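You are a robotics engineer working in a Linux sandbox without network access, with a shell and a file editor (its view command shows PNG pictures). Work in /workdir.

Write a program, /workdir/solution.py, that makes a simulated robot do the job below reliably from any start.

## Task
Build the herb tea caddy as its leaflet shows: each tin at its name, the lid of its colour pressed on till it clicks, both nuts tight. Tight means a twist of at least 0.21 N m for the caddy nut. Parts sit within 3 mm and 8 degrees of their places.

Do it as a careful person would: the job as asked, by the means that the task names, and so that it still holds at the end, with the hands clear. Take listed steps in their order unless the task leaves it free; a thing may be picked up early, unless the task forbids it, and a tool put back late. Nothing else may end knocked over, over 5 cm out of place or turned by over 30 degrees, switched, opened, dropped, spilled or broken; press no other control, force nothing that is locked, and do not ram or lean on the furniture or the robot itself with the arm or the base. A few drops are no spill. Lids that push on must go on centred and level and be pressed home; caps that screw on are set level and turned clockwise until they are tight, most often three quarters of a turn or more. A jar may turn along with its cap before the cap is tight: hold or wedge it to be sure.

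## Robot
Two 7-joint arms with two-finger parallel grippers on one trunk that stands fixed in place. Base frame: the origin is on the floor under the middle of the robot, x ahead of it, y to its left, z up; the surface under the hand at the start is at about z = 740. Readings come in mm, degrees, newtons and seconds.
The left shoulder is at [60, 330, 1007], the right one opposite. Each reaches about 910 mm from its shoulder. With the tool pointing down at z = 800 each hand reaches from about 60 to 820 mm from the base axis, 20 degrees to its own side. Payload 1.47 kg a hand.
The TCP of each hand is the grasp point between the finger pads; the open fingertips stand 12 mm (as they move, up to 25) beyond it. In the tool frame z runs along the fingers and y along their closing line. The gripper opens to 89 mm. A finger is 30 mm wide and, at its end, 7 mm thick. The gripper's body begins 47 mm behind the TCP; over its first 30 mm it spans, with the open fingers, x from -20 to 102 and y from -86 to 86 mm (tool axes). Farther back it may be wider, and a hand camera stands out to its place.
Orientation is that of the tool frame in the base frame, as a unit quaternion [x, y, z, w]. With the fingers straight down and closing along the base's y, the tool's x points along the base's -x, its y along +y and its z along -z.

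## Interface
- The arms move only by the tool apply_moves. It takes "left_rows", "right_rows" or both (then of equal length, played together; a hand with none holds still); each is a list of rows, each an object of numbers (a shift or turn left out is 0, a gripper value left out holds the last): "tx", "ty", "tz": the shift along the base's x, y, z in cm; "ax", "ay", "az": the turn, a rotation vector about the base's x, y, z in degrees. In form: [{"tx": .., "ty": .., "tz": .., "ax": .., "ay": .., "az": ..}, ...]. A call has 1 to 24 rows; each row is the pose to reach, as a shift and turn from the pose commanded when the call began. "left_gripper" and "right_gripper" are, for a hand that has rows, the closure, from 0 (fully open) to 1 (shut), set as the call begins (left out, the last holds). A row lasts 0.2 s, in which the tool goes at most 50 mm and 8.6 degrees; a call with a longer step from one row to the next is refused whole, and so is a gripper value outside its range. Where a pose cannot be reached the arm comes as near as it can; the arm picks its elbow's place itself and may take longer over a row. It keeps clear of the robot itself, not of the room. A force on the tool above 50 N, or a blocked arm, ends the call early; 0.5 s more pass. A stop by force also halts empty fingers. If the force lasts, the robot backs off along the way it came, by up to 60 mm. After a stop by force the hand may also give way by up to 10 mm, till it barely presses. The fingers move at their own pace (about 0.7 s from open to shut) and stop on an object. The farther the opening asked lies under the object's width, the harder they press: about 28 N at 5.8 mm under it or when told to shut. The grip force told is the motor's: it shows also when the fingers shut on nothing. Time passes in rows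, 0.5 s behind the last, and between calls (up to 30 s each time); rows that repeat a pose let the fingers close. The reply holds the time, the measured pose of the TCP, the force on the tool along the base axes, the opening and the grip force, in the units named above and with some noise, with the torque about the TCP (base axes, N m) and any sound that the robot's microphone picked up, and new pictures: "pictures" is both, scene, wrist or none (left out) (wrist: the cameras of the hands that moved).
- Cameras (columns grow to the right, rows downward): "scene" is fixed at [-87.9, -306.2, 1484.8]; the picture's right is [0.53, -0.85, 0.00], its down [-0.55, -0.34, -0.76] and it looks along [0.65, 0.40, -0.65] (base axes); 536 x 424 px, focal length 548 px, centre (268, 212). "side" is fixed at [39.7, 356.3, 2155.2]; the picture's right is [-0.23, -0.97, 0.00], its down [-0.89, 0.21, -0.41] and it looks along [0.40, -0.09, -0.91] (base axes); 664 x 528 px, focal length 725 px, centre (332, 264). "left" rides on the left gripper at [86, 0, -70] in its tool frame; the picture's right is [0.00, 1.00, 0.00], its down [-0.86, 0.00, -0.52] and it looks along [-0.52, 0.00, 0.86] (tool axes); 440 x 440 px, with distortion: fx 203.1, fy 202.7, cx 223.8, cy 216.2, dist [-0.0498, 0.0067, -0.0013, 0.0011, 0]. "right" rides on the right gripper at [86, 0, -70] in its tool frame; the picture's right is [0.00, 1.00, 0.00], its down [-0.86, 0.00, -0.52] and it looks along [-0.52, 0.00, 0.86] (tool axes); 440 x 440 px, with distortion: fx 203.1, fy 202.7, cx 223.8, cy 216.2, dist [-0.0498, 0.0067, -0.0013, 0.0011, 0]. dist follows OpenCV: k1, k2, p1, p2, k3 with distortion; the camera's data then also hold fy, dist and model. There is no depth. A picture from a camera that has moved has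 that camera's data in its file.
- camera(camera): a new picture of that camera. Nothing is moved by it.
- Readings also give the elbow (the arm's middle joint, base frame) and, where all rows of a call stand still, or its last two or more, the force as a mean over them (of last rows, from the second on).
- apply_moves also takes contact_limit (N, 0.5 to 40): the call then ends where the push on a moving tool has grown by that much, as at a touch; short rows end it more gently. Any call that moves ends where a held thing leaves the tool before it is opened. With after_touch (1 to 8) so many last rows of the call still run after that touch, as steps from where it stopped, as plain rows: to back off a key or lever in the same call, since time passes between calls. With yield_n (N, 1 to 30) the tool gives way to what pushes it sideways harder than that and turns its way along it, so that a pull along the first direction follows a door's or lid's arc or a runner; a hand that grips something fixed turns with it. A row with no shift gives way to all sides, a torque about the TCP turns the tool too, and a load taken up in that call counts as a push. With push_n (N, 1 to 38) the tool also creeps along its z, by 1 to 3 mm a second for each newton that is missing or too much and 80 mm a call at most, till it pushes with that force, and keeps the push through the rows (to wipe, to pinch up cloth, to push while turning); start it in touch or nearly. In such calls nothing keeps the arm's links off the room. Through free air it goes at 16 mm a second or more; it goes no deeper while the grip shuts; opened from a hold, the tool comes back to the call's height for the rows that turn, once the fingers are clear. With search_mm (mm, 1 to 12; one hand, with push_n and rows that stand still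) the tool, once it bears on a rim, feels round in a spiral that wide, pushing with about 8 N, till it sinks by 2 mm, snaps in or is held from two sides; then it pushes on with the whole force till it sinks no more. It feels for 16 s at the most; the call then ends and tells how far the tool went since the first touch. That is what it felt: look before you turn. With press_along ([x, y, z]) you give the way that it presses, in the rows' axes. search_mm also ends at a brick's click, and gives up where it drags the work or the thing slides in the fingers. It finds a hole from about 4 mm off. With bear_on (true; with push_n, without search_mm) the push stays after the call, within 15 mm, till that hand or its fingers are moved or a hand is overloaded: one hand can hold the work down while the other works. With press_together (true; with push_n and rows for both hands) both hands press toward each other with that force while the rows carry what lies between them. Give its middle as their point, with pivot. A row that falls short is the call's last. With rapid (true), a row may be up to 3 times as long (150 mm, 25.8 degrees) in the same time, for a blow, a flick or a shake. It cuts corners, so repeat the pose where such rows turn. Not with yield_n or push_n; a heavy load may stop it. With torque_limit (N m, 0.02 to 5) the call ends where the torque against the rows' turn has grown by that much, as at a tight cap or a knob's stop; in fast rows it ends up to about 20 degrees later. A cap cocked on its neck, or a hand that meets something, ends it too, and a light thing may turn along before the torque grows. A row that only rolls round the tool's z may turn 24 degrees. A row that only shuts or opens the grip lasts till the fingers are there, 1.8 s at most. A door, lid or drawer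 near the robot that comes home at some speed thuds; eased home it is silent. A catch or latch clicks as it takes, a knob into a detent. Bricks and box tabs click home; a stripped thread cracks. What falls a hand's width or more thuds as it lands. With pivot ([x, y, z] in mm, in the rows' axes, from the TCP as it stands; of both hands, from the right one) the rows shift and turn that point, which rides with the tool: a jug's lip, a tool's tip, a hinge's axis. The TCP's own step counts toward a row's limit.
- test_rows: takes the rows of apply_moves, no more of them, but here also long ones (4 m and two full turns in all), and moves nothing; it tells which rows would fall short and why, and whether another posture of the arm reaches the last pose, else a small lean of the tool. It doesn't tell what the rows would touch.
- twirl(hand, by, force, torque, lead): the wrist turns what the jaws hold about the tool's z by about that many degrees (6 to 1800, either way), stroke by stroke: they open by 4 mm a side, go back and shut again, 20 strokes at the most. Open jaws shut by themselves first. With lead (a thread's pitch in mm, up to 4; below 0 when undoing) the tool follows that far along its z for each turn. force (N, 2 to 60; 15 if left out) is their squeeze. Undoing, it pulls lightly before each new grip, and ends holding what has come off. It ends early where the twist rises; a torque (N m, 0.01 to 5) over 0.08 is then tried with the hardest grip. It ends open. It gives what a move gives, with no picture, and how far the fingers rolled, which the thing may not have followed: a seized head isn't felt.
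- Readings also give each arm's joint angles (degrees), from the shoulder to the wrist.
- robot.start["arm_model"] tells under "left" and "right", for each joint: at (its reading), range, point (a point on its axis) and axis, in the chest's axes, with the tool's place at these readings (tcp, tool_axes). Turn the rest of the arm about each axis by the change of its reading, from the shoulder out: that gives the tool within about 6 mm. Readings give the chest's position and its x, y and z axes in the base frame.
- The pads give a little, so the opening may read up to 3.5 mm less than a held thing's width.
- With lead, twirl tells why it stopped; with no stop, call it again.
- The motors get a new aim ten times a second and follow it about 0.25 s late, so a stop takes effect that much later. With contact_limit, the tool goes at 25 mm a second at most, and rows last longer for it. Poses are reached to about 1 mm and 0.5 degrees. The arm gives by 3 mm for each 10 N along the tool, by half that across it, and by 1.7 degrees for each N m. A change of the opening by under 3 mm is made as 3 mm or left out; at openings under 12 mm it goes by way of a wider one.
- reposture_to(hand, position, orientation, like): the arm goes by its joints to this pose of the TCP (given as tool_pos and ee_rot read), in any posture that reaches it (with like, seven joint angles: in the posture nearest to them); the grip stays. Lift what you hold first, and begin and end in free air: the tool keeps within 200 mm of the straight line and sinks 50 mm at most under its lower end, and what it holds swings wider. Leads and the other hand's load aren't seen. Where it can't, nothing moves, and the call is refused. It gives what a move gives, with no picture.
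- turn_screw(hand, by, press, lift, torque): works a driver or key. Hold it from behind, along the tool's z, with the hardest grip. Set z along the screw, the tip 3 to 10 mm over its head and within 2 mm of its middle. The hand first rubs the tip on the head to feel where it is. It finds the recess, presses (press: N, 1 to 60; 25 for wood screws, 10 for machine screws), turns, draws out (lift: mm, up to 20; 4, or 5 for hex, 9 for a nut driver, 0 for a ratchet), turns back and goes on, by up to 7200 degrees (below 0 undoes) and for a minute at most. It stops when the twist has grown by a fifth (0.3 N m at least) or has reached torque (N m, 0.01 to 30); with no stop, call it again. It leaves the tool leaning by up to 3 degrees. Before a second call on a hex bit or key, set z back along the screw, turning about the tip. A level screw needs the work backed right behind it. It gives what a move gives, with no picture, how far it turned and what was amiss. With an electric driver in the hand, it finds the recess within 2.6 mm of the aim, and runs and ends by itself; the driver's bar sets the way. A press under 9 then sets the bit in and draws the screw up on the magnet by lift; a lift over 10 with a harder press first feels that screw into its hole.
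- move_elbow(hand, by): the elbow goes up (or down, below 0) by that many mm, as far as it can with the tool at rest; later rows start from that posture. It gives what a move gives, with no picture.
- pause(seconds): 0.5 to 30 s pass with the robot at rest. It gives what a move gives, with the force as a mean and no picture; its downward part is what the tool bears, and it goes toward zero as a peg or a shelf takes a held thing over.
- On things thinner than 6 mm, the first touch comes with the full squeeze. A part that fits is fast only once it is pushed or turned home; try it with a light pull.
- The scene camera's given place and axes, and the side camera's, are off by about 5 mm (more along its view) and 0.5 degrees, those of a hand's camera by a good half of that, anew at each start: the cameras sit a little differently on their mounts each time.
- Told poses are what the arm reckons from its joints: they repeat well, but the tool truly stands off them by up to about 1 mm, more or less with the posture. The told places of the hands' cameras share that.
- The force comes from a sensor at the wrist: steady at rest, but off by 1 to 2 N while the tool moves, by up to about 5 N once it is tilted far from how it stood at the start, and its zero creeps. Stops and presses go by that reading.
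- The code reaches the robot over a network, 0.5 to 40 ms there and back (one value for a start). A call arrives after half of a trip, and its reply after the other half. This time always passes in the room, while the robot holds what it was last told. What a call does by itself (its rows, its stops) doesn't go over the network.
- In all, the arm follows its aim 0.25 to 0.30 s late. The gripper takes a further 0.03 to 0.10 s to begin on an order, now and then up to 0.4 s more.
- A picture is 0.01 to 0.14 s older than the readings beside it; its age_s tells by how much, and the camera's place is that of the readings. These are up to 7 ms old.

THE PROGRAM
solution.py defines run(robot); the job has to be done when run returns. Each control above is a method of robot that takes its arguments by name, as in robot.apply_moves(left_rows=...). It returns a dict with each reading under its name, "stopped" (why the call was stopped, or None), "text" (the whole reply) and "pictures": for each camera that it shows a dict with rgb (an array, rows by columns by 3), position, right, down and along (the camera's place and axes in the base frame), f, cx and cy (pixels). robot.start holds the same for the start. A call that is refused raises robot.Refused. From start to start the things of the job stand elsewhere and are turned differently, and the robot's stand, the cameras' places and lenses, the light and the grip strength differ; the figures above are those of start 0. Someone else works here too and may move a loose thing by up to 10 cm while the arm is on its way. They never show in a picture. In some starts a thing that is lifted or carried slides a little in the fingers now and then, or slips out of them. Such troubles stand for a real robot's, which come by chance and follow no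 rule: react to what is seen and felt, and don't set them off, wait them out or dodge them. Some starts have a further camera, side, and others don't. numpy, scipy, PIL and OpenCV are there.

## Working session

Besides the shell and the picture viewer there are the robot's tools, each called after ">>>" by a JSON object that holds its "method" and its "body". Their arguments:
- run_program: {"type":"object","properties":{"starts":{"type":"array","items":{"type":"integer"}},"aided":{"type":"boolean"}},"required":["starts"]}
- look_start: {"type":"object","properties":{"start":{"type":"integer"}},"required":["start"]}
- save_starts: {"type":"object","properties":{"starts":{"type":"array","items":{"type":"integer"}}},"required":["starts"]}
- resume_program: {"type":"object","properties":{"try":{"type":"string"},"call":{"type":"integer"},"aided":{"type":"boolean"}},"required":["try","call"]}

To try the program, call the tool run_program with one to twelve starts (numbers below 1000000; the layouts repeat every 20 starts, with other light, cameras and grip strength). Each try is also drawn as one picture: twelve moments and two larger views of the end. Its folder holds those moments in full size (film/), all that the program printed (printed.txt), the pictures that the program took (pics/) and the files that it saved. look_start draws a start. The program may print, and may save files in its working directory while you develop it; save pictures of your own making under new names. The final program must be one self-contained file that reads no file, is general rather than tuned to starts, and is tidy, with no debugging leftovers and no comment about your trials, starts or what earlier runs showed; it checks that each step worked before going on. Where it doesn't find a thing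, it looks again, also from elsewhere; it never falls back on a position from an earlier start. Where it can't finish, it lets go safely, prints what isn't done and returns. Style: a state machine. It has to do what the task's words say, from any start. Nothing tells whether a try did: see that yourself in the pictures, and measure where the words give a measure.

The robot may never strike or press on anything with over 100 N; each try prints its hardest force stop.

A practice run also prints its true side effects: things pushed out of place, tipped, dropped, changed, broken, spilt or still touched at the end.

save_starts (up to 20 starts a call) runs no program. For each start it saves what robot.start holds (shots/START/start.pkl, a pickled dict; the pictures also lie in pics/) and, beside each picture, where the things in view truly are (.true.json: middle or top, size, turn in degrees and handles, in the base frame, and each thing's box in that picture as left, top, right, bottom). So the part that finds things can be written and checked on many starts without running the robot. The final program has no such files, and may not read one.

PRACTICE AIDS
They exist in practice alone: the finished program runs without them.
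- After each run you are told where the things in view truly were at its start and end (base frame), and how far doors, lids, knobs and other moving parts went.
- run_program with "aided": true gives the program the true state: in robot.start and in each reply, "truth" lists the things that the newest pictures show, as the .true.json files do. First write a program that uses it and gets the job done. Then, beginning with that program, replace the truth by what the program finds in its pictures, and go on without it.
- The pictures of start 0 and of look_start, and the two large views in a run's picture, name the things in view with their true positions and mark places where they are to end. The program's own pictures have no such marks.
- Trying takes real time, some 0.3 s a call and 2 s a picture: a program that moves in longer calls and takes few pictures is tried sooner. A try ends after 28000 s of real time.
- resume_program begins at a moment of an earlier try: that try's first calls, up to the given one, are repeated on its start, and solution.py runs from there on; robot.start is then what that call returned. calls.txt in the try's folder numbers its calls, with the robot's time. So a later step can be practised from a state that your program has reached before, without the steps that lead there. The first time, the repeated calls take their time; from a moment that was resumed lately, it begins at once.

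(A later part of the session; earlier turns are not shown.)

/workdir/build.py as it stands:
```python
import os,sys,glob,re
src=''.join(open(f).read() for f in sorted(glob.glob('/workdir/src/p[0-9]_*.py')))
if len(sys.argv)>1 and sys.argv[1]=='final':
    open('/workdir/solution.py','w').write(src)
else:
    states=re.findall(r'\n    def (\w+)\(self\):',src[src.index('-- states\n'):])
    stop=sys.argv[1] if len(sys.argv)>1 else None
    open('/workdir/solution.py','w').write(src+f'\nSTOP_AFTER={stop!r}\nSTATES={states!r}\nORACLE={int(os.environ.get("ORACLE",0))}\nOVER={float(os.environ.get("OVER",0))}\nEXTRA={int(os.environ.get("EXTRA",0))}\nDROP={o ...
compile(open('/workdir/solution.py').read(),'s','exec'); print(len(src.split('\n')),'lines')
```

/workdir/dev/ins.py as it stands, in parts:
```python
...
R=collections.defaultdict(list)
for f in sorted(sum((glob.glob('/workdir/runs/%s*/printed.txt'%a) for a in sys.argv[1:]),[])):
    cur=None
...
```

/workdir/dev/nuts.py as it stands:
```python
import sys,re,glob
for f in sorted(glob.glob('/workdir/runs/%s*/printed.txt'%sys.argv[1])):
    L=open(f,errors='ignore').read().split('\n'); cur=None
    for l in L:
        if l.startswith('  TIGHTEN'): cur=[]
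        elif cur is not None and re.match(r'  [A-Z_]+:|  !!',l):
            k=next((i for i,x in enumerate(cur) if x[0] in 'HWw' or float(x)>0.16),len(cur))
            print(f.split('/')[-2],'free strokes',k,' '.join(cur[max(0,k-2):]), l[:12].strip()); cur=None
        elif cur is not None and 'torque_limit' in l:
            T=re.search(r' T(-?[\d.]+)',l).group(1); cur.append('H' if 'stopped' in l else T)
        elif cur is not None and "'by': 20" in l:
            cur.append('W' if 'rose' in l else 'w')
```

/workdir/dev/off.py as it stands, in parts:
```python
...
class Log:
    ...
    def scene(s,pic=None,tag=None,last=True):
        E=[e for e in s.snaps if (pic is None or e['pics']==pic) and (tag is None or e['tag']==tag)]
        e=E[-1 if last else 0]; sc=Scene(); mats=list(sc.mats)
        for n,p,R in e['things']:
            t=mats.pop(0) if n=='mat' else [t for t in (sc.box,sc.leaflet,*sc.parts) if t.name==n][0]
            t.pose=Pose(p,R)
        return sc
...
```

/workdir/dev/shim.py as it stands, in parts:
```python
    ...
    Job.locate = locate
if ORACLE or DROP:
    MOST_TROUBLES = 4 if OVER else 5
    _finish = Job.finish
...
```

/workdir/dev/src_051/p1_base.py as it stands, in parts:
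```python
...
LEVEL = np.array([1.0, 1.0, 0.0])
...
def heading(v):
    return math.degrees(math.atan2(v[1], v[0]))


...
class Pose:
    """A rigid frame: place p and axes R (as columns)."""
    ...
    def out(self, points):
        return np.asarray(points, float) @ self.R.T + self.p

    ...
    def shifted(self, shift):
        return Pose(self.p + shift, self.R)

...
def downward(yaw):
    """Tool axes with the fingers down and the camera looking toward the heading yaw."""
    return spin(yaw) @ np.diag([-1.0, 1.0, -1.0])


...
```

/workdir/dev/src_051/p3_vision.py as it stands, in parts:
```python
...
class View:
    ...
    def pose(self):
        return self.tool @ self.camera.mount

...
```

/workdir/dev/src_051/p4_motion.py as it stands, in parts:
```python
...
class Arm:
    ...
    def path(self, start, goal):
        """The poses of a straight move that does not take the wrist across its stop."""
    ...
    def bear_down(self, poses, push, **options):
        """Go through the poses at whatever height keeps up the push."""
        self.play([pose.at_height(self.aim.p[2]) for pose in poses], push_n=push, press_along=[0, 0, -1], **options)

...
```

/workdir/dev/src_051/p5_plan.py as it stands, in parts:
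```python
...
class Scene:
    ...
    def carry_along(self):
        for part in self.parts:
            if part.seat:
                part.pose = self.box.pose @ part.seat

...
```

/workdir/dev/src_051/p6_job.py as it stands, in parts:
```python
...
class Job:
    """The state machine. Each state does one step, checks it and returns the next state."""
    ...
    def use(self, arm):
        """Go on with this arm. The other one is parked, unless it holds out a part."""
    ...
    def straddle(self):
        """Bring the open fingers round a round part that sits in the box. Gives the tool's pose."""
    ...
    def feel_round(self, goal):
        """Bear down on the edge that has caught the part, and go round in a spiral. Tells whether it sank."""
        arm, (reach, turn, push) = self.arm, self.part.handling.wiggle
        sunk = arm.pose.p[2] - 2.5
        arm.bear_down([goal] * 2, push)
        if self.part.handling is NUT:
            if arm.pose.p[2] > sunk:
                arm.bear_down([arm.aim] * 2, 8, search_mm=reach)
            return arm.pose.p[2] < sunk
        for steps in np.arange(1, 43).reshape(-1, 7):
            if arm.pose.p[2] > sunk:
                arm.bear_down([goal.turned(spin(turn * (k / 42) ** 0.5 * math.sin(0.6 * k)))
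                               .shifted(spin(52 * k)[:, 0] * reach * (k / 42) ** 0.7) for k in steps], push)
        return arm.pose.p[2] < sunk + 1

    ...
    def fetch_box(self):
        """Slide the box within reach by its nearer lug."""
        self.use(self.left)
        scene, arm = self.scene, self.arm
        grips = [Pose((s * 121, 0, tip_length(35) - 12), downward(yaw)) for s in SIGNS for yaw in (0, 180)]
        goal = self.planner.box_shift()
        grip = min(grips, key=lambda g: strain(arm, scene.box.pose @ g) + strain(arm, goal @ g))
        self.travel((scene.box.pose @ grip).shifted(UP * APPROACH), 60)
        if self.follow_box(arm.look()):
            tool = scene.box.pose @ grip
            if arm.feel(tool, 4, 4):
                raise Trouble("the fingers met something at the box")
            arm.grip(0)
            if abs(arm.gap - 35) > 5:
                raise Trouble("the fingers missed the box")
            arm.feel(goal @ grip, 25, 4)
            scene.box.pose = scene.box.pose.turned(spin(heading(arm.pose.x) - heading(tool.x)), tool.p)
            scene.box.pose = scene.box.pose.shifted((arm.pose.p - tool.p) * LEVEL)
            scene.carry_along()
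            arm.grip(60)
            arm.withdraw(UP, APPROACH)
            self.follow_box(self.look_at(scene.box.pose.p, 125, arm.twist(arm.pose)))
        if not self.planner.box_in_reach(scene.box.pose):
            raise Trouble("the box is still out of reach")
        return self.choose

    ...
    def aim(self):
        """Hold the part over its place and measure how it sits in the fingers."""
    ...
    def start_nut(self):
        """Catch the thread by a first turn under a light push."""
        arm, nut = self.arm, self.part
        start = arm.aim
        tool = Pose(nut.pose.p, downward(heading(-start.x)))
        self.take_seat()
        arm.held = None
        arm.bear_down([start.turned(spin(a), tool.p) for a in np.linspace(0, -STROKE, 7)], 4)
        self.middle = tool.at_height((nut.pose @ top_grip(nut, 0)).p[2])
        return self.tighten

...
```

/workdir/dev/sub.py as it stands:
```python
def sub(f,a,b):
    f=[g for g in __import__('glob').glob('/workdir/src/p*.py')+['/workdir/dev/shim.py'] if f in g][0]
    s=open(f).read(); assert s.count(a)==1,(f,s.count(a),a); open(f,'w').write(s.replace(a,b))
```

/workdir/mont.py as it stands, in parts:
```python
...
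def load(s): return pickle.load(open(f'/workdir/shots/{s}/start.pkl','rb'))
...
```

View /workdir/runs/051_start179/film.png

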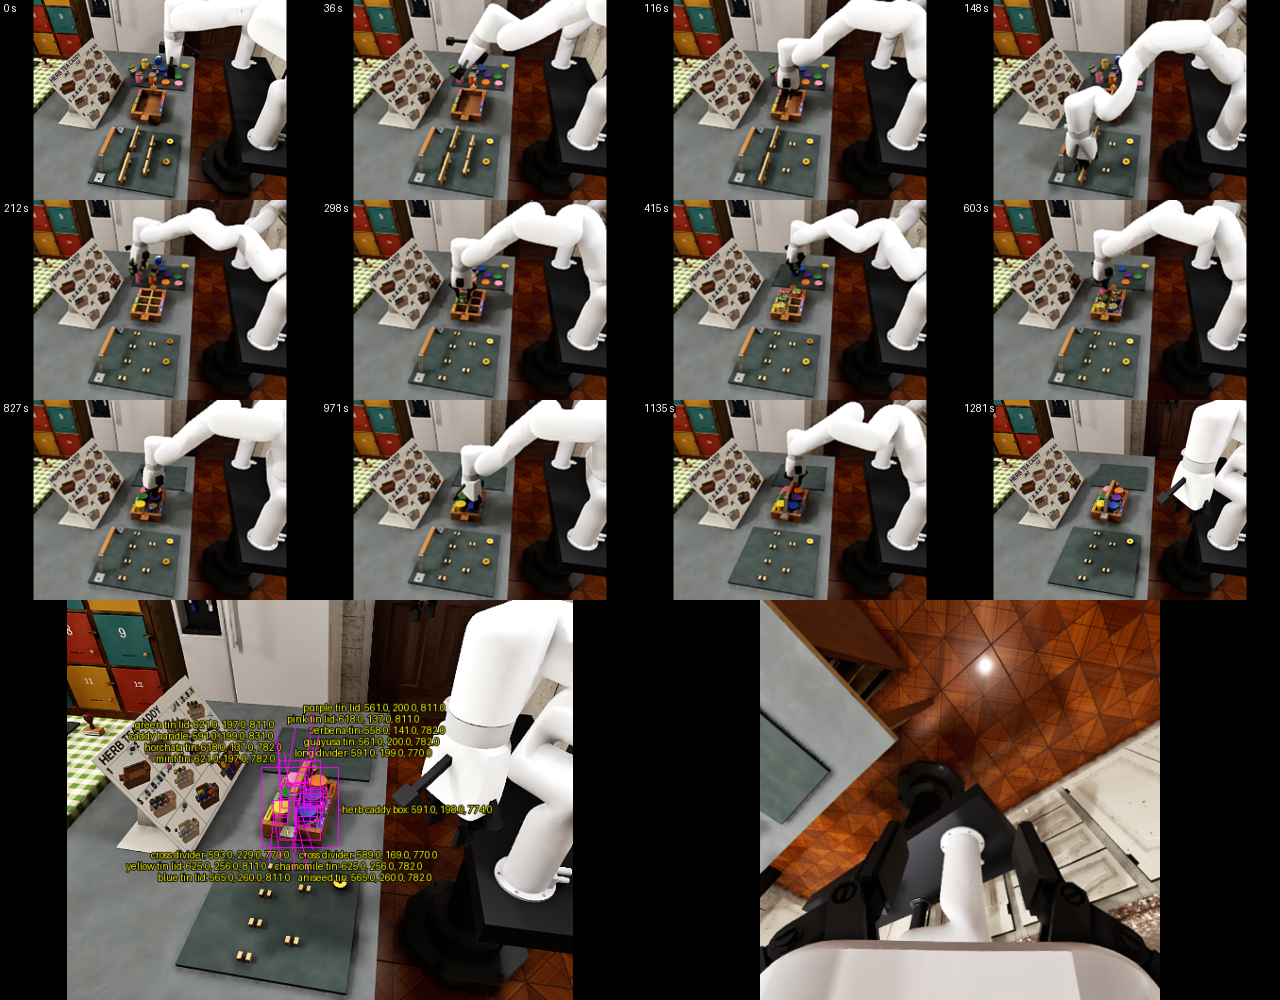

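```bash
cd /workdir; cat mont.py; python - <<'E'
import cv2,numpy as np
R='runs/051_start179/pics/'
ims=[cv2.resize(cv2.imread(R+f'{n}_left.png'),None,fx=1.2,fy=1.2,interpolation=cv2.INTER_CUBIC) for n in (628,723,725,728,732,768)]
cv2.imwrite('/tmp/a179.png',np.vstack([np.hstack(ims[:3]),np.hstack(ims[3:])]))
E
for n in 628 723 725 728 732 737 768; do python -c "
import json;d=json.load(open('runs/051_start179/pics/${n}_left.json'));print($n,d['position'],d['along'],d['down'])"; done
```

```text
import pickle,sys,cv2,numpy as np
def load(s): return pickle.load(open(f'/workdir/shots/{s}/start.pkl','rb'))
def mont(ims,cols,path):
    h=max(i.shape[0] for i in ims); w=max(i.shape[1] for i in ims)
    rows=(len(ims)+cols-1)//cols
    M=np.zeros((rows*h,cols*w,3),np.uint8)
    for k,i in enumerate(ims):
        M[k//cols*h:k//cols*h+i.shape[0],k%cols*w:k%cols*w+i.shape[1]]=i
    cv2.imwrite(path,M[:,:,::-1])
if __name__=='__main__':
    for a in range(0,20,10):
        ims=[]
        for s in range(a,a+10):
            d=load(s); im=d['scene']['rgb'].copy() if 'scene' in d else d['pictures']['scene']['rgb'].copy()
            cv2.putText(im,str(s),(5,20),0,0.7,(255,0,0),2); ims.append(im)
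        mont(ims,4,f'v/scene{a}.png')
628 [599.2, -7.3, 927.0] [-0.0033, 0.5138, -0.8579] [-0.0112, 0.8579, 0.5138]
723 [604.2, -7.2, 965.0] [-0.1296, 0.5, -0.8563] [-0.2081, 0.8307, 0.5165]
725 [543.5, -6.3, 980.4] [0.1484, 0.4948, -0.8563] [0.2436, 0.8209, 0.5165]
728 [619.5, 145.7, 980.2] [-0.3088, -0.4202, -0.8532] [-0.5067, -0.6865, 0.5215]
732 [561.9, -9.0, 934.8] [0.0405, 0.5156, -0.8559] [0.0655, 0.8534, 0.5172]
737 [562.5, -9.7, 935.1] [0.0408, 0.5152, -0.856] [0.0659, 0.8535, 0.5169]
768 [562.1, -9.3, 934.9] [0.0396, 0.5148, -0.8563] [0.0649, 0.8539, 0.5163]
```

View /tmp/a179.png

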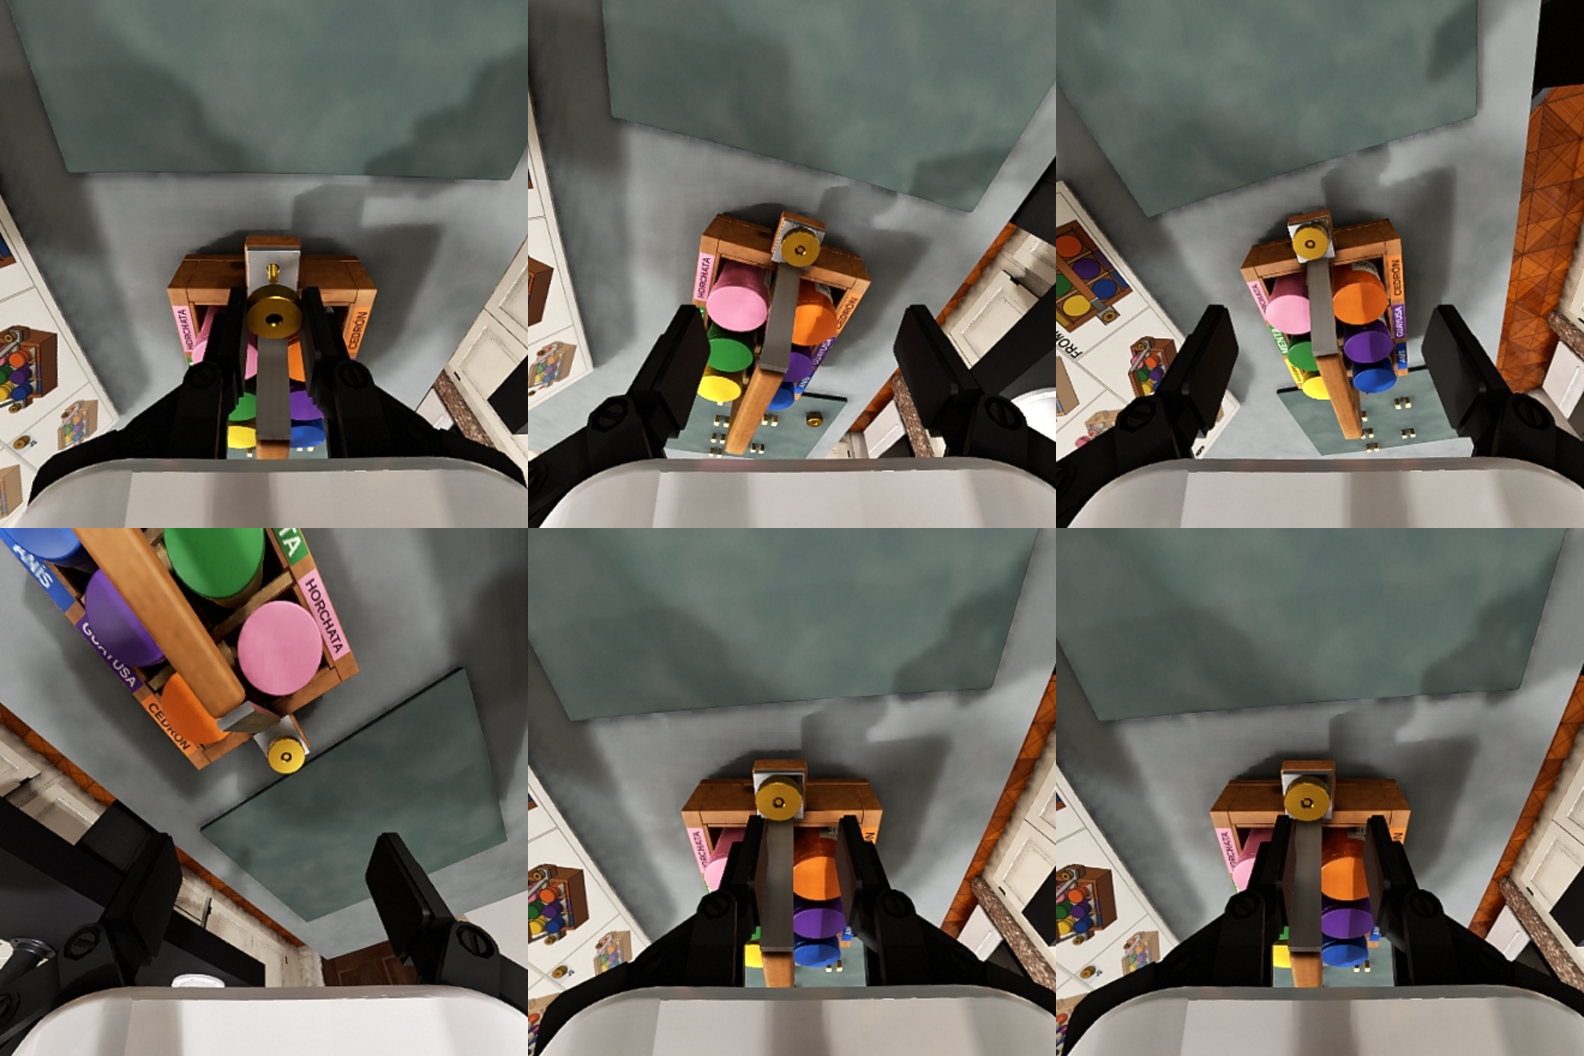

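```bash
cd /workdir; cat > solution.py <<'E'
def run(robot):
    print(robot.start["text"])
    robot.camera(camera="left")
E
```

```text
(no output)
```

>>> {"method": "resume_program", "body": {"try": "051_start179", "call": 582}}

```text
start 179: the program ran to its end; ended at 1050 s after 1 calls; force stops 0; side effects: caddy nut0 is still touched; picture: runs/052_start179/film.png
truly, at the start (base frame, mm): herb caddy box middle [597.0, 201.0, 774.0], turned -90.0 degrees; long divider middle [538.0, 506.0, 767.0], turned -91.0 degrees; cross divider middle [619.0, 577.0, 767.0], turned -91.0 degrees; cross divider middle [617.0, 433.0, 767.0], turned -91.0 degrees; chamomile tin middle [705.0, -182.0, 779.0], turned -90.0 degrees; mint tin middle [767.0, -99.0, 774.0], turned -140.0 degrees; horchata tin middle [705.0, -18.0, 779.0], turned -90.0 degrees; aniseed tin middle [629.0, -273.0, 763.0], turned -179.0 degrees; guayusa tin middle [623.0, -100.0, 779.0], turned -90.0 degrees; verbena tin middle [623.0, -18.0, 779.0], turned -90.0 degrees; caddy handle middle [703.0, 504.0, 790.0], turned -91.0 degrees; yellow tin lid middle [438.0, -231.0, 753.0], turned 168.0 degrees; green tin lid middle [476.0, -87.0, 756.0], turned 89.0 degrees; pink tin lid middle [465.0, -18.0, 756.0], turned -90.0 degrees; blue tin lid middle [588.0, -166.0, 756.0], turned -3.0 degrees; purple tin lid middle [543.0, -100.0, 756.0], turned -90.0 degrees
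truly, at the end (base frame, mm): herb caddy box middle [592.0, 199.0, 774.0], turned -93.0 degrees; long divider middle [592.0, 200.0, 770.0], turned 87.0 degrees; cross divider middle [591.0, 170.0, 770.0], turned 177.0 degrees; cross divider middle [594.0, 230.0, 770.0], turned 177.0 degrees; chamomile tin middle [625.0, 257.0, 782.0], turned -89.0 degrees; mint tin middle [622.0, 198.0, 782.0], turned -155.0 degrees; horchata tin middle [621.0, 138.0, 782.0], turned -107.0 degrees; aniseed tin middle [565.0, 260.0, 782.0], turned -111.0 degrees; guayusa tin middle [563.0, 200.0, 782.0], turned -93.0 degrees; verbena tin middle [560.0, 141.0, 782.0], turned -63.0 degrees; caddy handle middle [593.0, 199.0, 831.0], turned 87.0 degrees; yellow tin lid middle [625.0, 257.0, 811.0], turned -130.0 degrees; green tin lid middle [622.0, 198.0, 811.0], turned 27.0 degrees; pink tin lid middle [621.0, 138.0, 811.0], turned -93.0 degrees; blue tin lid middle [565.0, 260.0, 811.0], turned 54.0 degrees; purple tin lid middle [563.0, 200.0, 811.0], turned -77.0 degrees
clock: 1050.2
left_tool_pos: [585.8, 76.7, 831.5]
left_ee_rot: [-0.706, 0.708, -0.009, 0.0]
left_force: [8.0, -1.6, 4.4]
left_mean force: [-0.32, -0.86, 7.27]
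left_wrist_torque: [0.05, -0.18, 0.01]
left_finger_gap: 26.4
left_finger_force: 28.4
left_joint angles: [1.5, 32.9, 28.3, 99.5, -18.8, 51.4, -52.4]
left_elbow: [257.0, 300.0, 1227.9]
right_tool_pos: [300.2, -520.0, 1059.7]
right_ee_rot: [0.944, -0.329, 0.0, 0.001]
right_force: [-0.1, -0.2, -0.2]
right_mean force: [-0.13, -0.31, -0.17]
right_wrist_torque: [0.06, -0.01, -0.03]
right_finger_gap: 68.9
right_finger_force: 0.1
right_joint angles: [-22.8, -34.9, -11.3, 132.2, -6.6, 82.1, 7.1]
right_elbow: [-58.9, -291.1, 1277.1]
left joints allow a turn about the tool's z of: [140.0, -270.0]
the left tool went since the first touch: [-12.3, -1.2, -1.3]
chest position: [0.1, -0.0, 1007.1]
chest axes: [[1.0, 0.0, -0.0001], [0.0, 1.0, 0.0], [0.0001, 0.0, 1.0]]
```

```bash
cd /workdir; python build.py final; md5sum solution.py
```

```text
2310 lines
19e5e9b32e590cd58279137e3647877d  solution.py
```

```bash
cd /workdir; for f in runs/04[3567]_start*/printed.txt; do awk -v f=$f '/INSERT: .* nut/{on=1; s=""; next} on&&/^  [A-Z_!]+/{print f, s; on=0} on{ match($0,/-> \[[^|]*/); p=substr($0,RSTART+4,RLENGTH-4); split(p,a," "); k="m"; if($0~/contact_limit/)k="f"; if($0~/push_n/)k="p"; if($0~/search_mm/){k="S"; match($0,/first touch: \[[^]]*\]/); k=k substr($0,RSTART+13,RLENGTH-13)}; s=s" "k":"a[3]}' $f; done | sed 's/runs\///; s/\/printed.txt//' | awk '{ if (NF>3) print; else {n++; split($3,a,":"); z[n]=a[2]} } END{ printf "plain %d:",n; for(i=1;i<=n;i++) printf " %s",z[i]; print ""}'; for s in 176 177 178 180 181 182 183; do echo -n "$s twirls at: "; grep -n twirl runs/051_start$s/calls.txt | awk '{printf "%s ",$1}' | sed 's/[0-9]*://g'; echo; done
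```

```text
043_start148  m:844.9 f:836.3 p:836.1 S[-1.7, 0.3, -5.9]:830.2 f:830.2
043_start149  m:845.2 f:835.2 p:830.4 f:830.4
043_start151  m:846.2 f:836.4 p:835.7 S[-2.0, 0.3, -5.5]:830.2 f:830.2
043_start155  m:844.9 f:836.0 p:830.5 f:830.5
043_start157  m:845.7 f:836.9 p:836.4 S[-0.7, 0.4, -5.6]:830.5 f:830.5
043_start158  m:845.5 f:835.8 p:831.9 f:830.8
045_start220  m:842.4 f:834.5 p:829.3 f:829.3
045_start221  m:846.7 f:839.1 p:839.1 S[-3.4, 0.1, -8.1]:830.9 f:830.9
045_start235  m:845.5 f:836.0 p:833.8 S[-4.0, 3.3, -1.1]:829.8 f:829.8
046_start160  m:844.6 f:835.8 p:831.4 f:830.5
046_start162  m:844.9 f:835.4 p:830.3 f:830.3
046_start163  m:844.8 f:839.1 p:833.8 f:831.7
046_start163  m:845.8 f:837.6 p:837.2 S[-0.7, 0.0, -6.9]:830.4 f:830.4
046_start164  m:845.0 f:836.1 p:835.9 S[-1.9, 0.6, -5.8]:829.9 f:830.0
046_start165  m:844.3 f:837.2 p:834.6 f:831.1
046_start166  m:844.7 f:835.3 p:830.0 f:830.0
047_start168  m:845.3 f:835.9 p:836.0 S[-2.0, 0.8, -6.0]:829.9 f:829.9
047_start170  m:844.7 f:835.5 p:830.1 f:830.1
047_start174  m:845.3 f:836.7 p:830.7 f:830.7
plain 36: 830.3 830.6 831.2 830.2 830.4 830.4 830.6 829.9 830.0 830.3 831.1 831.0 831.3 830.3 830.2 830.2 830.2 830.1 830.7 830.0 837.4 830.6 829.8 829.8 830.1 831.1 830.0 830.3 830.5 831.0 830.1 830.5 830.9 830.4 830.4 831.7
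176 twirls at: 746 750 754 758 857 
177 twirls at: 637 740 
178 twirls at: 638 737 741 745 
180 twirls at: 677 681 685 791 
181 twirls at: 678 779 783 787 791 795 799 
182 twirls at: 731 735 834 
183 twirls at: 610 614 713 
```

```bash
cd /workdir; export OMP_NUM_THREADS=1 OPENBLAS_NUM_THREADS=1; cat > /tmp/e.py <<'E'
import sys; sys.path.insert(0,'dev')
from sub import sub
sub('p6',"""            if arm.pose.p[2] > sunk:
                arm.bear_down([arm.aim] * 2, 8, search_mm=reach)
""","""            for rows, options in ((4, {}), (2, {"search_mm": reach})):
                if arm.pose.p[2] > sunk:
                    arm.bear_down([arm.aim] * rows, 8, **options)
""")
sub('p6','''        """Catch the thread by a first turn under a light push."""
        arm, nut = self.arm, self.part
        start = arm.aim
        tool = Pose(nut.pose.p, downward(heading(-start.x)))
''','''        """Catch the thread by a first turn under a light push. The nut shows where the stud now is."""
        arm, nut, box = self.arm, self.part, self.scene.box
        start = arm.aim
        tool = Pose(nut.pose.p, downward(heading(-start.x)))
        box.pose = box.pose.shifted((nut.pose.p - box.pose.out(nut.place.p)) * LEVEL)
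''')
sub('p6',"""        self.use(self.left)
        self.middle = self.straddle()
""","""        self.use(self.left)
        self.part.seat = self.part.place
        self.scene.carry_along()
        self.middle = self.straddle()
""")
sub('shim',"if ORACLE or DROP:\n","""if EXTRA == 4:
    _start_nut, _insert, _goal = Job.start_nut, Job.insert, Job.goal
    def start_nut(self):
        arm = self.arm
        if self.part.name == 'first nut':
            way = self.scene.box.pose.y * (1 if int(self.scene.box.pose.p[1]) % 2 else -1)
            arm.bear_down([arm.aim.shifted(way * d) for d in np.linspace(0, 15, 10)], 8)
        return _start_nut(self)
    def insert(self):
        if self.part.name == 'second nut': self.goal = lambda: _goal(self).shifted(self.scene.box.pose.y * 1.3)
        try: return _insert(self)
        finally: self.__dict__.pop('goal', None)
    Job.start_nut, Job.insert = start_nut, insert
if ORACLE or DROP:
""")
E
python /tmp/e.py; EXTRA=4 ONLY=handle,nut python build.py
```

```text
2314 lines
```

>>> {"method": "run_program", "body": {"starts": [19,0,16,3], "aided": true}}

```text
start 19: the program ran to its end; ended at 542 s after 267 calls; force stops 0; side effects: none; picture: runs/053_start19/film.png
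truly, at the start (base frame, mm): herb caddy box middle [597.0, 201.0, 774.0], turned -90.0 degrees; long divider middle [537.0, 506.0, 767.0], turned -91.0 degrees; cross divider middle [618.0, 578.0, 767.0], turned -91.0 degrees; cross divider middle [617.0, 434.0, 767.0], turned -91.0 degrees; chamomile tin middle [705.0, -182.0, 779.0], turned -90.0 degrees; mint tin middle [767.0, -99.0, 774.0], turned -140.0 degrees; horchata tin middle [705.0, -18.0, 779.0], turned -90.0 degrees; aniseed tin middle [629.0, -273.0, 763.0], turned -179.0 degrees; guayusa tin middle [623.0, -100.0, 779.0], turned -90.0 degrees; verbena tin middle [623.0, -18.0, 779.0], turned -90.0 degrees; caddy handle middle [702.0, 505.0, 790.0], turned -91.0 degrees; yellow tin lid middle [438.0, -231.0, 753.0], turned 168.0 degrees; green tin lid middle [476.0, -87.0, 756.0], turned 89.0 degrees; pink tin lid middle [465.0, -18.0, 756.0], turned -90.0 degrees; blue tin lid middle [588.0, -166.0, 756.0], turned -3.0 degrees; purple tin lid middle [543.0, -100.0, 756.0], turned -90.0 degrees
truly, at the end (base frame, mm): herb caddy box middle [603.0, 193.0, 774.0], turned -85.0 degrees; long divider middle [537.0, 506.0, 767.0], turned -91.0 degrees; cross divider middle [618.0, 578.0, 767.0], turned -91.0 degrees; cross divider middle [617.0, 434.0, 767.0], turned -91.0 degrees; chamomile tin middle [705.0, -182.0, 779.0], turned -90.0 degrees; mint tin middle [767.0, -99.0, 774.0], turned -140.0 degrees; horchata tin middle [705.0, -18.0, 779.0], turned -90.0 degrees; aniseed tin middle [629.0, -273.0, 763.0], turned -179.0 degrees; guayusa tin middle [623.0, -100.0, 779.0], turned -90.0 degrees; verbena tin middle [623.0, -18.0, 779.0], turned -90.0 degrees; caddy handle middle [604.0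, 194.0, 831.0], turned 95.0 degrees; yellow tin lid middle [438.0, -231.0, 753.0], turned 168.0 degrees; green tin lid middle [476.0, -87.0, 756.0], turned 89.0 degrees; pink tin lid middle [465.0, -18.0, 756.0], turned -90.0 degrees; blue tin lid middle [588.0, -166.0, 756.0], turned -3.0 degrees; purple tin lid middle [543.0, -100.0, 756.0], turned -90.0 degrees
                                                                                                                                                                                                                                                                                                                                                                                                                                                                                                                                                                                                                                                                                                                                                                                                                                                                                                                                                                                                                                                                                                                                                                                                                                                                                                                                                                                                                                                                                                                                                                                                                                                                                                                                                                                                                                                                                                                                                                                                                                                                                                                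                                                                                                                                                                                                                                                                                                               
J [ 40.9  47.7  28.  161.7  18.8  87.5 112.6] rss 402 MB
SUMMARY calls 267 pics 26 clock 542 cpu 97 searches 0; skipped None; miss None; not done []; troubles None

start 0: the program ran to its end; ended at 494 s after 255 calls; force stops 0; side effects: none; picture: runs/053_start0/film.png
truly, at the start (base frame, mm): herb caddy box middle [554.0, 237.0, 774.0], turned 18.0 degrees; long divider middle [547.0, 523.0, 767.0], turned -89.0 degrees; cross divider middle [626.0, 596.0, 767.0], turned -89.0 degrees; cross divider middle [628.0, 452.0, 767.0], turned -89.0 degrees; chamomile tin middle [705.0, -182.0, 779.0], turned -90.0 degrees; mint tin middle [769.0, -91.0, 774.0], turned 3.0 degrees; horchata tin middle [695.0, -31.0, 779.0], turned 87.0 degrees; aniseed tin middle [620.0, -254.0, 770.0], turned -97.0 degrees; guayusa tin middle [623.0, -100.0, 779.0], turned -90.0 degrees; verbena tin middle [608.0, 13.0, 779.0], turned 14.0 degrees; caddy handle middle [751.0, 571.0, 786.0], turned -114.0 degrees; yellow tin lid middle [471.0, -243.0, 753.0], turned -107.0 degrees; green tin lid middle [465.0, -100.0, 756.0], turned -90.0 degrees; pink tin lid middle [465.0, -18.0, 756.0], turned -90.0 degrees; blue tin lid middle [543.0, -182.0, 756.0], turned -90.0 degrees; purple tin lid middle [543.0, -100.0, 756.0], turned -90.0 degrees
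truly, at the end (base frame, mm): herb caddy box middle [552.0, 242.0, 774.0], turned 20.0 degrees; long divider middle [547.0, 523.0, 767.0], turned -89.0 degrees; cross divider middle [626.0, 596.0, 767.0], turned -89.0 degrees; cross divider middle [628.0, 452.0, 767.0], turned -89.0 degrees; chamomile tin middle [705.0, -182.0, 779.0], turned -90.0 degrees; mint tin middle [769.0, -91.0, 774.0], turned 3.0 degrees; horchata tin middle [695.0, -31.0, 779.0], turned 87.0 degrees; aniseed tin middle [620.0, -254.0, 770.0], turned -97.0 degrees; guayusa tin middle [623.0, -100.0, 779.0], turned -90.0 degrees; verbena tin middle [608.0, 13.0, 779.0], turned 14.0 degrees; caddy handle middle [551.0, 243.0, 831.0], turned -160.0 degrees; yellow tin lid middle [471.0, -243.0, 753.0], turned -107.0 degrees; green tin lid middle [465.0, -100.0, 756.0], turned -90.0 degrees; pink tin lid middle [465.0, -18.0, 756.0], turned -90.0 degrees; blue tin lid middle [543.0, -182.0, 756.0], turned -90.0 degrees; purple tin lid middle [543.0, -100.0, 756.0], turned -90.0 degrees
                                                                                                                                                                                                                                                                                                                                                                                                                                                                                                                                                                                                                                                                                                                                                                                                                                                                                                                                                                                                                                                                                                                                                                                                                                                                                                                                                                       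                                                                                                                                                                                                                                                                                                                                                                                                                                                                                                                                                                                                                                                                                                                                                                                                                                                                                                                                                                                                                                                        
J [ 59.1  61.   71.  161.9  39.6  87.2 121.5] rss 369 MB
SUMMARY calls 255 pics 27 clock 494 cpu 93 searches 0; skipped None; miss None; not done []; troubles None

start 16: the program ran to its end; ended at 519 s after 257 calls; force stops 0; side effects: none; picture: runs/053_start16/film.png
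truly, at the start (base frame, mm): herb caddy box middle [628.0, 204.0, 774.0], turned -91.0 degrees; long divider middle [591.0, 512.0, 767.0], turned -89.0 degrees; cross divider middle [669.0, 586.0, 767.0], turned -89.0 degrees; cross divider middle [672.0, 442.0, 767.0], turned -89.0 degrees; chamomile tin middle [778.0, -198.0, 779.0], turned -95.0 degrees; mint tin middle [816.0, -101.0, 774.0], turned 24.0 degrees; horchata tin middle [745.0, -19.0, 779.0], turned -164.0 degrees; aniseed tin middle [673.0, -182.0, 779.0], turned -90.0 degrees; guayusa tin middle [673.0, -100.0, 779.0], turned -90.0 degrees; verbena tin middle [673.0, -18.0, 779.0], turned -90.0 degrees; caddy handle middle [628.0, 563.0, 786.0], turned 92.0 degrees; yellow tin lid middle [505.0, -225.0, 756.0], turned -171.0 degrees; green tin lid middle [515.0, -100.0, 756.0], turned -90.0 degrees; pink tin lid middle [515.0, -18.0, 756.0], turned -90.0 degrees; blue tin lid middle [584.0, -257.0, 747.0], turned 80.0 degrees; purple tin lid middle [593.0, -100.0, 756.0], turned -90.0 degrees
truly, at the end (base frame, mm): herb caddy box middle [630.0, 200.0, 774.0], turned -89.0 degrees; long divider middle [591.0, 512.0, 767.0], turned -89.0 degrees; cross divider middle [669.0, 586.0, 767.0], turned -89.0 degrees; cross divider middle [672.0, 442.0, 767.0], turned -89.0 degrees; chamomile tin middle [778.0, -198.0, 779.0], turned -95.0 degrees; mint tin middle [816.0, -101.0, 774.0], turned 24.0 degrees; horchata tin middle [745.0, -19.0, 779.0], turned -164.0 degrees; aniseed tin middle [673.0, -182.0, 779.0], turned -90.0 degrees; guayusa tin middle [673.0, -100.0, 779.0], turned -90.0 degrees; verbena tin middle [673.0, -18.0, 779.0], turned -90.0 degrees; caddy handle middle [631.0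, 200.0, 831.0], turned -89.0 degrees; yellow tin lid middle [505.0, -225.0, 756.0], turned -171.0 degrees; green tin lid middle [515.0, -100.0, 756.0], turned -90.0 degrees; pink tin lid middle [515.0, -18.0, 756.0], turned -90.0 degrees; blue tin lid middle [584.0, -257.0, 747.0], turned 80.0 degrees; purple tin lid middle [593.0, -100.0, 756.0], turned -90.0 degrees
                                                                                                                                                                                                                                                                                                                                                                                                                                                                                                                                                                                                                                                                                                                                                                                                                                                                                                                                                                                                                                                                                                                                                                                                                                                                                                                                                                                                                                                                                                                                                                                                                                                                                                                                                                                                                                                                                                                                                                                                                                                                                                            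                                                                                                                                                                                                                                                                                                                   
J [ 43.3  44.3  28.7 161.6  20.7  86.9 112.3] rss 368 MB
SUMMARY calls 257 pics 26 clock 519 cpu 97 searches 0; skipped None; miss None; not done []; troubles None

start 3: the program ran to its end; ended at 540 s after 274 calls; force stops 0; side effects: none; picture: runs/053_start3/film.png
truly, at the start (base frame, mm): herb caddy box middle [557.0, 243.0, 774.0], turned 169.0 degrees; long divider middle [530.0, 509.0, 767.0], turned -91.0 degrees; cross divider middle [611.0, 580.0, 767.0], turned -91.0 degrees; cross divider middle [609.0, 436.0, 767.0], turned -91.0 degrees; chamomile tin middle [767.0, -189.0, 774.0], turned -6.0 degrees; mint tin middle [762.0, -96.0, 775.0], turned -127.0 degrees; horchata tin middle [728.0, 16.0, 779.0], turned 92.0 degrees; aniseed tin middle [623.0, -160.0, 779.0], turned 176.0 degrees; guayusa tin middle [623.0, -100.0, 779.0], turned -90.0 degrees; verbena tin middle [623.0, -18.0, 779.0], turned -90.0 degrees; caddy handle middle [722.0, 578.0, 781.0], turned 114.0 degrees; yellow tin lid middle [410.0, -222.0, 752.0], turned 58.0 degrees; green tin lid middle [465.0, -131.0, 756.0], turned 22.0 degrees; pink tin lid middle [465.0, -18.0, 756.0], turned -90.0 degrees; blue tin lid middle [546.0, -226.0, 756.0], turned 155.0 degrees; purple tin lid middle [543.0, -100.0, 756.0], turned -90.0 degrees
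truly, at the end (base frame, mm): herb caddy box middle [558.0, 248.0, 774.0], turned 166.0 degrees; long divider middle [530.0, 509.0, 767.0], turned -91.0 degrees; cross divider middle [611.0, 580.0, 767.0], turned -91.0 degrees; cross divider middle [609.0, 436.0, 767.0], turned -91.0 degrees; chamomile tin middle [767.0, -189.0, 774.0], turned -6.0 degrees; mint tin middle [762.0, -96.0, 775.0], turned -127.0 degrees; horchata tin middle [728.0, 16.0, 779.0], turned 92.0 degrees; aniseed tin middle [623.0, -160.0, 779.0], turned 176.0 degrees; guayusa tin middle [623.0, -100.0, 779.0], turned -90.0 degrees; verbena tin middle [623.0, -18.0, 779.0], turned -90.0 degrees; caddy handle middle [558.0, 248.0, 831.0], turned 166.0 degrees; yellow tin lid middle [410.0, -222.0, 752.0], turned 58.0 degrees; green tin lid middle [465.0, -131.0, 756.0], turned 22.0 degrees; pink tin lid middle [465.0, -18.0, 756.0], turned -90.0 degrees; blue tin lid middle [546.0, -226.0, 756.0], turned 155.0 degrees; purple tin lid middle [543.0, -100.0, 756.0], turned -90.0 degrees
                                                                                                                                                                                                                                                                                                                                                                                                                                                                                                                                                                                                                                                                                                                                                                                                                                                                                                                                                                                                                                                                                                                                                                                                                                                                                                                                                                       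                                                                                                                                                                                                                                                                                                                                                                                                                                                                                                                                                                                                                                                                                                                                                                                                                                                                                                                                                                                                        
J [ 42.6  50.2  27.9 161.8  19.8  87.8 118.4] rss 390 MB
SUMMARY calls 274 pics 33 clock 540 cpu 99 searches 1; skipped None; miss None; not done []; troubles ['second nut/lift: the second nut left the fingers']
```

```bash
cd /workdir; python dev/nuts.py 053; for f in runs/053_start*/printed.txt; do echo $f; awk '/INSERT: .* nut/{on=1} /TIGHTEN/{on=0} on' $f | cut -c1-150 | grep -v "^ *$"; grep -A7 "VERIFY: first nut" $f | grep -E "refit|true" | cut -c1-140; done
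```

```text
053_start0 free strokes 39 0.01 0.03 0.24 W RELEASE: f
053_start0 free strokes 39 0.01 0.01 H W RELEASE: s
053_start16 free strokes 39 -0.01 -0.01 H W RELEASE: f
053_start16 free strokes 39 0.03 0.03 0.29 W RELEASE: s
053_start19 free strokes 39 0.00 0.00 H W RELEASE: f
053_start19 free strokes 37 0.13 0.16 w 0.10 0.02 0.35 w H w H W RELEASE: s
053_start3 free strokes 39 0.02 0.02 H W RELEASE: f
053_start3 free strokes 39 -0.01 -0.02 H W RELEASE: s
runs/053_start0/printed.txt
  INSERT: first nut  (call 63, pic 22, clock 139, cpu 91)
      #64 l n4  -> [670.2 275.1 849.9|18.1/0.4] F[-0.1, 0.0, -0.3] T0.00 g27.9/28 
      #65 l n10 {'contact_limit': 2.5} -> [671.1 275.7 835.2|18.1/0.5] F[3.1, 0.9, -2.1] T0.01 g27.9/28 stopped in row 10 (left hand): TOUCH
  START_NUT: first nut  (call 65, pic 22, clock 143, cpu 91)
      #66 l n10 {'push_n': 8} -> [669.5 280.0 835.0|17.5/1.2] F[4.6, -8.9, 8.2] T0.01 g27.9/28 
      #67 l n7 {'push_n': 4} -> [669.0 282.8 834.9|-9.4/0.8] F[-3.9, -6.6, 4.9] T0.03 g27.9/28 
  INSERT: second nut  (call 163, pic 26, clock 325, cpu 92)
      #164 l n4  -> [438.3 199.4 844.3|20.7/0.1] F[0.2, -0.1, -0.3] T0.00 g27.2/27 
      #165 l n9 {'contact_limit': 2.5} -> [438.4 198.7 835.5|20.7/0.1] F[-0.4, -0.9, -0.3] T0.01 g27.2/28 stopped in row 7 (left hand): TOUCH
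      #166 l n2 {'push_n': 6} -> [438.5 198.6 831.9|20.8/0.2] F[0.1, -0.1, -0.2] T0.00 g26.8/28 
      #167 l n3 {'contact_limit': 2.5} -> [438.4 198.8 830.3|20.7/0.2] F[-0.2, 0.0, 0.3] T-0.01 g26.8/28 stopped in row 2 (left hand): TOUCH
  START_NUT: second nut  (call 167, pic 26, clock 330, cpu 92)
      #168 l n7 {'push_n': 4} -> [438.5 198.6 830.2|-6.0/0.2] F[-2.9, -0.4, 2.8] T0.02 g26.8/28 
    refit box v23(1) ok e0.83 c0.77 d[-0.1  0.1  0. ] r[ 0.  -0.   2.7] -> [553.6 242.0 789.7|20.7/0.0]
        true box d[ 0.6 -0.   0.7] yaw-0.3
    refit first nut v23(1) ok e0.76 c0.85 d[ 1.   0.6 -0. ] r[-0.  0.  0.] -> [669.0 285.9 810.7|-159.9/0.0]
runs/053_start16/printed.txt
  INSERT: first nut  (call 63, pic 21, clock 148, cpu 95)
      #64 l n4  -> [623.9 81.3 844.5|-91.1/0.3] F[-0.4, -0.1, -0.7] T0.01 g27.6/28 
      #65 l n9 {'contact_limit': 2.5} -> [624.3 80.5 830.6|-91.1/0.2] F[-0.2, -0.4, 0.2] T0.01 g27.6/28 stopped in row 8 (left hand): TOUCH
  START_NUT: first nut  (call 65, pic 21, clock 151, cpu 95)
      #66 l n10 {'push_n': 8} -> [635.0 77.8 830.3|-91.5/0.4] F[-9.6, 0.7, 6.2] T0.01 g27.3/28 
      #67 l n7 {'push_n': 4} -> [636.6 77.3 830.4|-118.2/0.5] F[-7.7, 1.5, 3.1] T0.03 g27.3/28 
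  INSERT: second nut  (call 163, pic 25, clock 338, cpu 97)
      #164 l n4  -> [629.2 321.1 844.6|-88.7/0.2] F[0.4, 0.3, -0.6] T-0.01 g28.1/28 
      #165 l n9 {'contact_limit': 2.5} -> [629.6 321.4 836.6|-88.7/0.2] F[-0.6, 0.3, -0.6] T0.00 g28.1/28 stopped in row 7 (left hand): TOUCH
      #166 l n2 {'push_n': 6} -> [629.6 321.4 836.6|-89.2/0.1] F[-4.6, 0.5, 7.6] T0.01 g28.1/28 
      #167 l n4 {'push_n': 8} -> [629.5 321.5 836.4|-89.2/0.2] F[-4.9, 0.8, 7.7] T0.01 g28.1/28 
      #168 l n2 {'push_n': 8, 'search_mm': 3.0} -> [627.7 321.4 830.7|-89.2/0.5] F[0.4, 0.0, -0.7] T-0.01 g28.1/28 the left tool went since the first 
      #169 l n2 {'contact_limit': 2.5} -> [627.7 321.5 830.7|-89.2/0.5] F[0.2, 0.3, -0.7] T0.00 g28.1/28 stopped in row 2 (left hand): TOUCH
  START_NUT: second nut  (call 169, pic 25, clock 348, cpu 97)
      #170 l n7 {'push_n': 4} -> [627.6 321.6 830.6|-116.1/0.5] F[-2.5, 0.8, 4.9] T0.03 g28.1/28 
    refit box v22(1) ok e0.87 c0.80 d[-6.7 -1.1 -0. ] r[-0.  -0.   2.3] -> [630.9 199.1 789.7|-89.0/0.0]
        true box d[ 0.9 -0.9  0.7] yaw0.0
    refit first nut v22(1) ok e0.87 c0.60 d[-0.5 -1.2  0. ] r[0. 0. 0.] -> [632.6 75.6 810.7|90.8/0.0]
runs/053_start19/printed.txt
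  INSERT: first nut  (call 63, pic 21, clock 145, cpu 95)
      #64 l n4  -> [599.1 78.9 845.2|-89.4/0.6] F[0.3, 0.0, -0.6] T0.00 g27.5/28 
      #65 l n10 {'contact_limit': 2.5} -> [599.3 78.5 830.7|-89.4/0.6] F[-0.2, 0.0, 0.0] T0.00 g27.5/28 stopped in row 10 (left hand): TOUCH
  START_NUT: first nut  (call 65, pic 21, clock 149, cpu 95)
      #66 l n10 {'push_n': 8} -> [609.5 75.8 829.9|-89.7/0.8] F[-10.4, -0.2, 7.8] T0.02 g26.8/28 
      #67 l n7 {'push_n': 4} -> [612.4 75.7 829.5|-116.4/0.7] F[-7.8, 1.2, 4.0] T0.03 g26.8/28 
  INSERT: second nut  (call 163, pic 25, clock 336, cpu 96)
      #164 l n4  -> [595.6 320.0 844.6|-86.2/0.2] F[0.2, 0.8, -0.6] T0.00 g27.3/28 
      #165 l n10 {'contact_limit': 2.5} -> [595.7 320.1 836.3|-86.2/0.2] F[-0.1, 0.6, 0.0] T0.00 g27.3/28 stopped in row 7 (left hand): TOUCH
      #166 l n2 {'push_n': 6} -> [595.7 320.1 836.2|-86.2/0.1] F[-3.8, 0.8, 7.5] T0.00 g27.3/28 
      #167 l n4 {'push_n': 8} -> [595.6 320.1 836.1|-86.2/0.1] F[-4.3, 0.7, 7.6] T0.01 g27.3/28 
      #168 l n2 {'push_n': 8, 'search_mm': 3.0} -> [594.2 320.4 830.2|-86.1/0.7] F[0.6, 0.4, 0.0] T0.02 g26.8/28 the left tool went since the first to
      #169 l n2 {'contact_limit': 2.5} -> [594.2 320.4 830.2|-86.1/0.7] F[0.3, 0.5, 0.3] T0.02 g26.8/28 stopped in row 2 (left hand): TOUCH
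  START_NUT: second nut  (call 169, pic 25, clock 344, cpu 96)
      #170 l n7 {'push_n': 4} -> [594.1 320.5 830.1|-112.8/0.7] F[-1.4, 0.9, 3.7] T0.02 g26.8/28 
    refit box v22(1) ok e0.89 c0.84 d[-5.1  0.5  0. ] r[0. 0. 3.] -> [602.7 198.5 789.7|-86.3/0.0]
        true box d[0.7 0.5 0.7] yaw-0.3
    refit first nut v22(1) ok e0.84 c0.57 d[-0.3 -1.7 -0. ] r[ 0. -0. -0.] -> [610.3 74.7 810.7|93.3/0.0]
runs/053_start3/printed.txt
  INSERT: first nut  (call 60, pic 21, clock 133, cpu 91)
      #61 l n4  -> [437.3 266.2 844.9|-11.1/0.3] F[0.0, 0.3, -0.4] T0.00 g27.0/29 
      #62 l n9 {'contact_limit': 2.5} -> [436.9 266.5 836.0|-11.1/0.3] F[-0.4, 0.3, 0.3] T0.00 g27.0/28 stopped in row 6 (left hand): TOUCH
      #63 l n2 {'push_n': 6} -> [436.4 266.7 830.4|-11.1/0.2] F[-0.6, 0.7, -2.4] T0.01 g27.0/28 
      #64 l n3 {'contact_limit': 2.5} -> [436.3 266.7 830.4|-11.1/0.3] F[-1.2, 0.6, -0.1] T0.01 g27.0/28 stopped in row 3 (left hand): TOUCH
  START_NUT: first nut  (call 64, pic 21, clock 139, cpu 91)
      #65 l n10 {'push_n': 8} -> [438.8 275.8 830.1|-11.7/0.4] F[-5.3, -9.0, 7.7] T-0.06 g27.0/28 
      #66 l n7 {'push_n': 4} -> [439.4 278.0 829.8|-38.3/0.2] F[-6.4, -3.5, 3.9] T0.03 g27.0/28 
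  INSERT: second nut  (call 182, pic 32, clock 363, cpu 98)
      #183 l n4  -> [676.6 216.1 845.5|-13.6/0.6] F[0.0, 0.1, -0.4] T0.00 g27.4/28 
      #184 l n10 {'contact_limit': 2.5} -> [677.1 217.8 835.3|-13.7/0.7] F[1.1, 2.0, -0.8] T0.00 g27.0/28 stopped in row 8 (left hand): TOUCH
      #185 l n2 {'push_n': 6} -> [676.8 217.1 830.4|-13.7/0.5] F[2.7, 1.3, -1.0] T0.00 g27.0/28 
      #186 l n2 {'contact_limit': 2.5} -> [676.9 217.1 830.4|-13.7/0.5] F[0.3, 1.1, 0.4] T-0.01 g27.0/28 stopped in row 2 (left hand): TOUCH
  START_NUT: second nut  (call 186, pic 32, clock 368, cpu 98)
      #187 l n7 {'push_n': 4} -> [676.8 217.0 830.3|-40.9/0.6] F[-1.5, 1.3, 3.5] T0.02 g27.0/28 
    refit box v22(1) ok e0.78 c0.84 d[-0.4 -4.6  0. ] r[ 0.   0.  -2.7] -> [558.1 247.7 789.7|166.2/0.0]
        true box d[ 0.1 -0.3  0.7] yaw0.2
    refit first nut v22(1) ok e0.88 c0.82 d[-0.2  0.4 -0. ] r[-0.  0.  0.] -> [439.1 277.2 810.7|165.6/0.0]
```

```bash
cd /workdir; cp -r src dev/src_054; python build.py final; md5sum solution.py; awk 'length>120' solution.py | wc -l; grep -c -E "EXTRA|DEV\[|truth" solution.py
```

```text
2314 lines
8fbb67efcbe61656382fcdf55f7b99ef  solution.py
0
0
```

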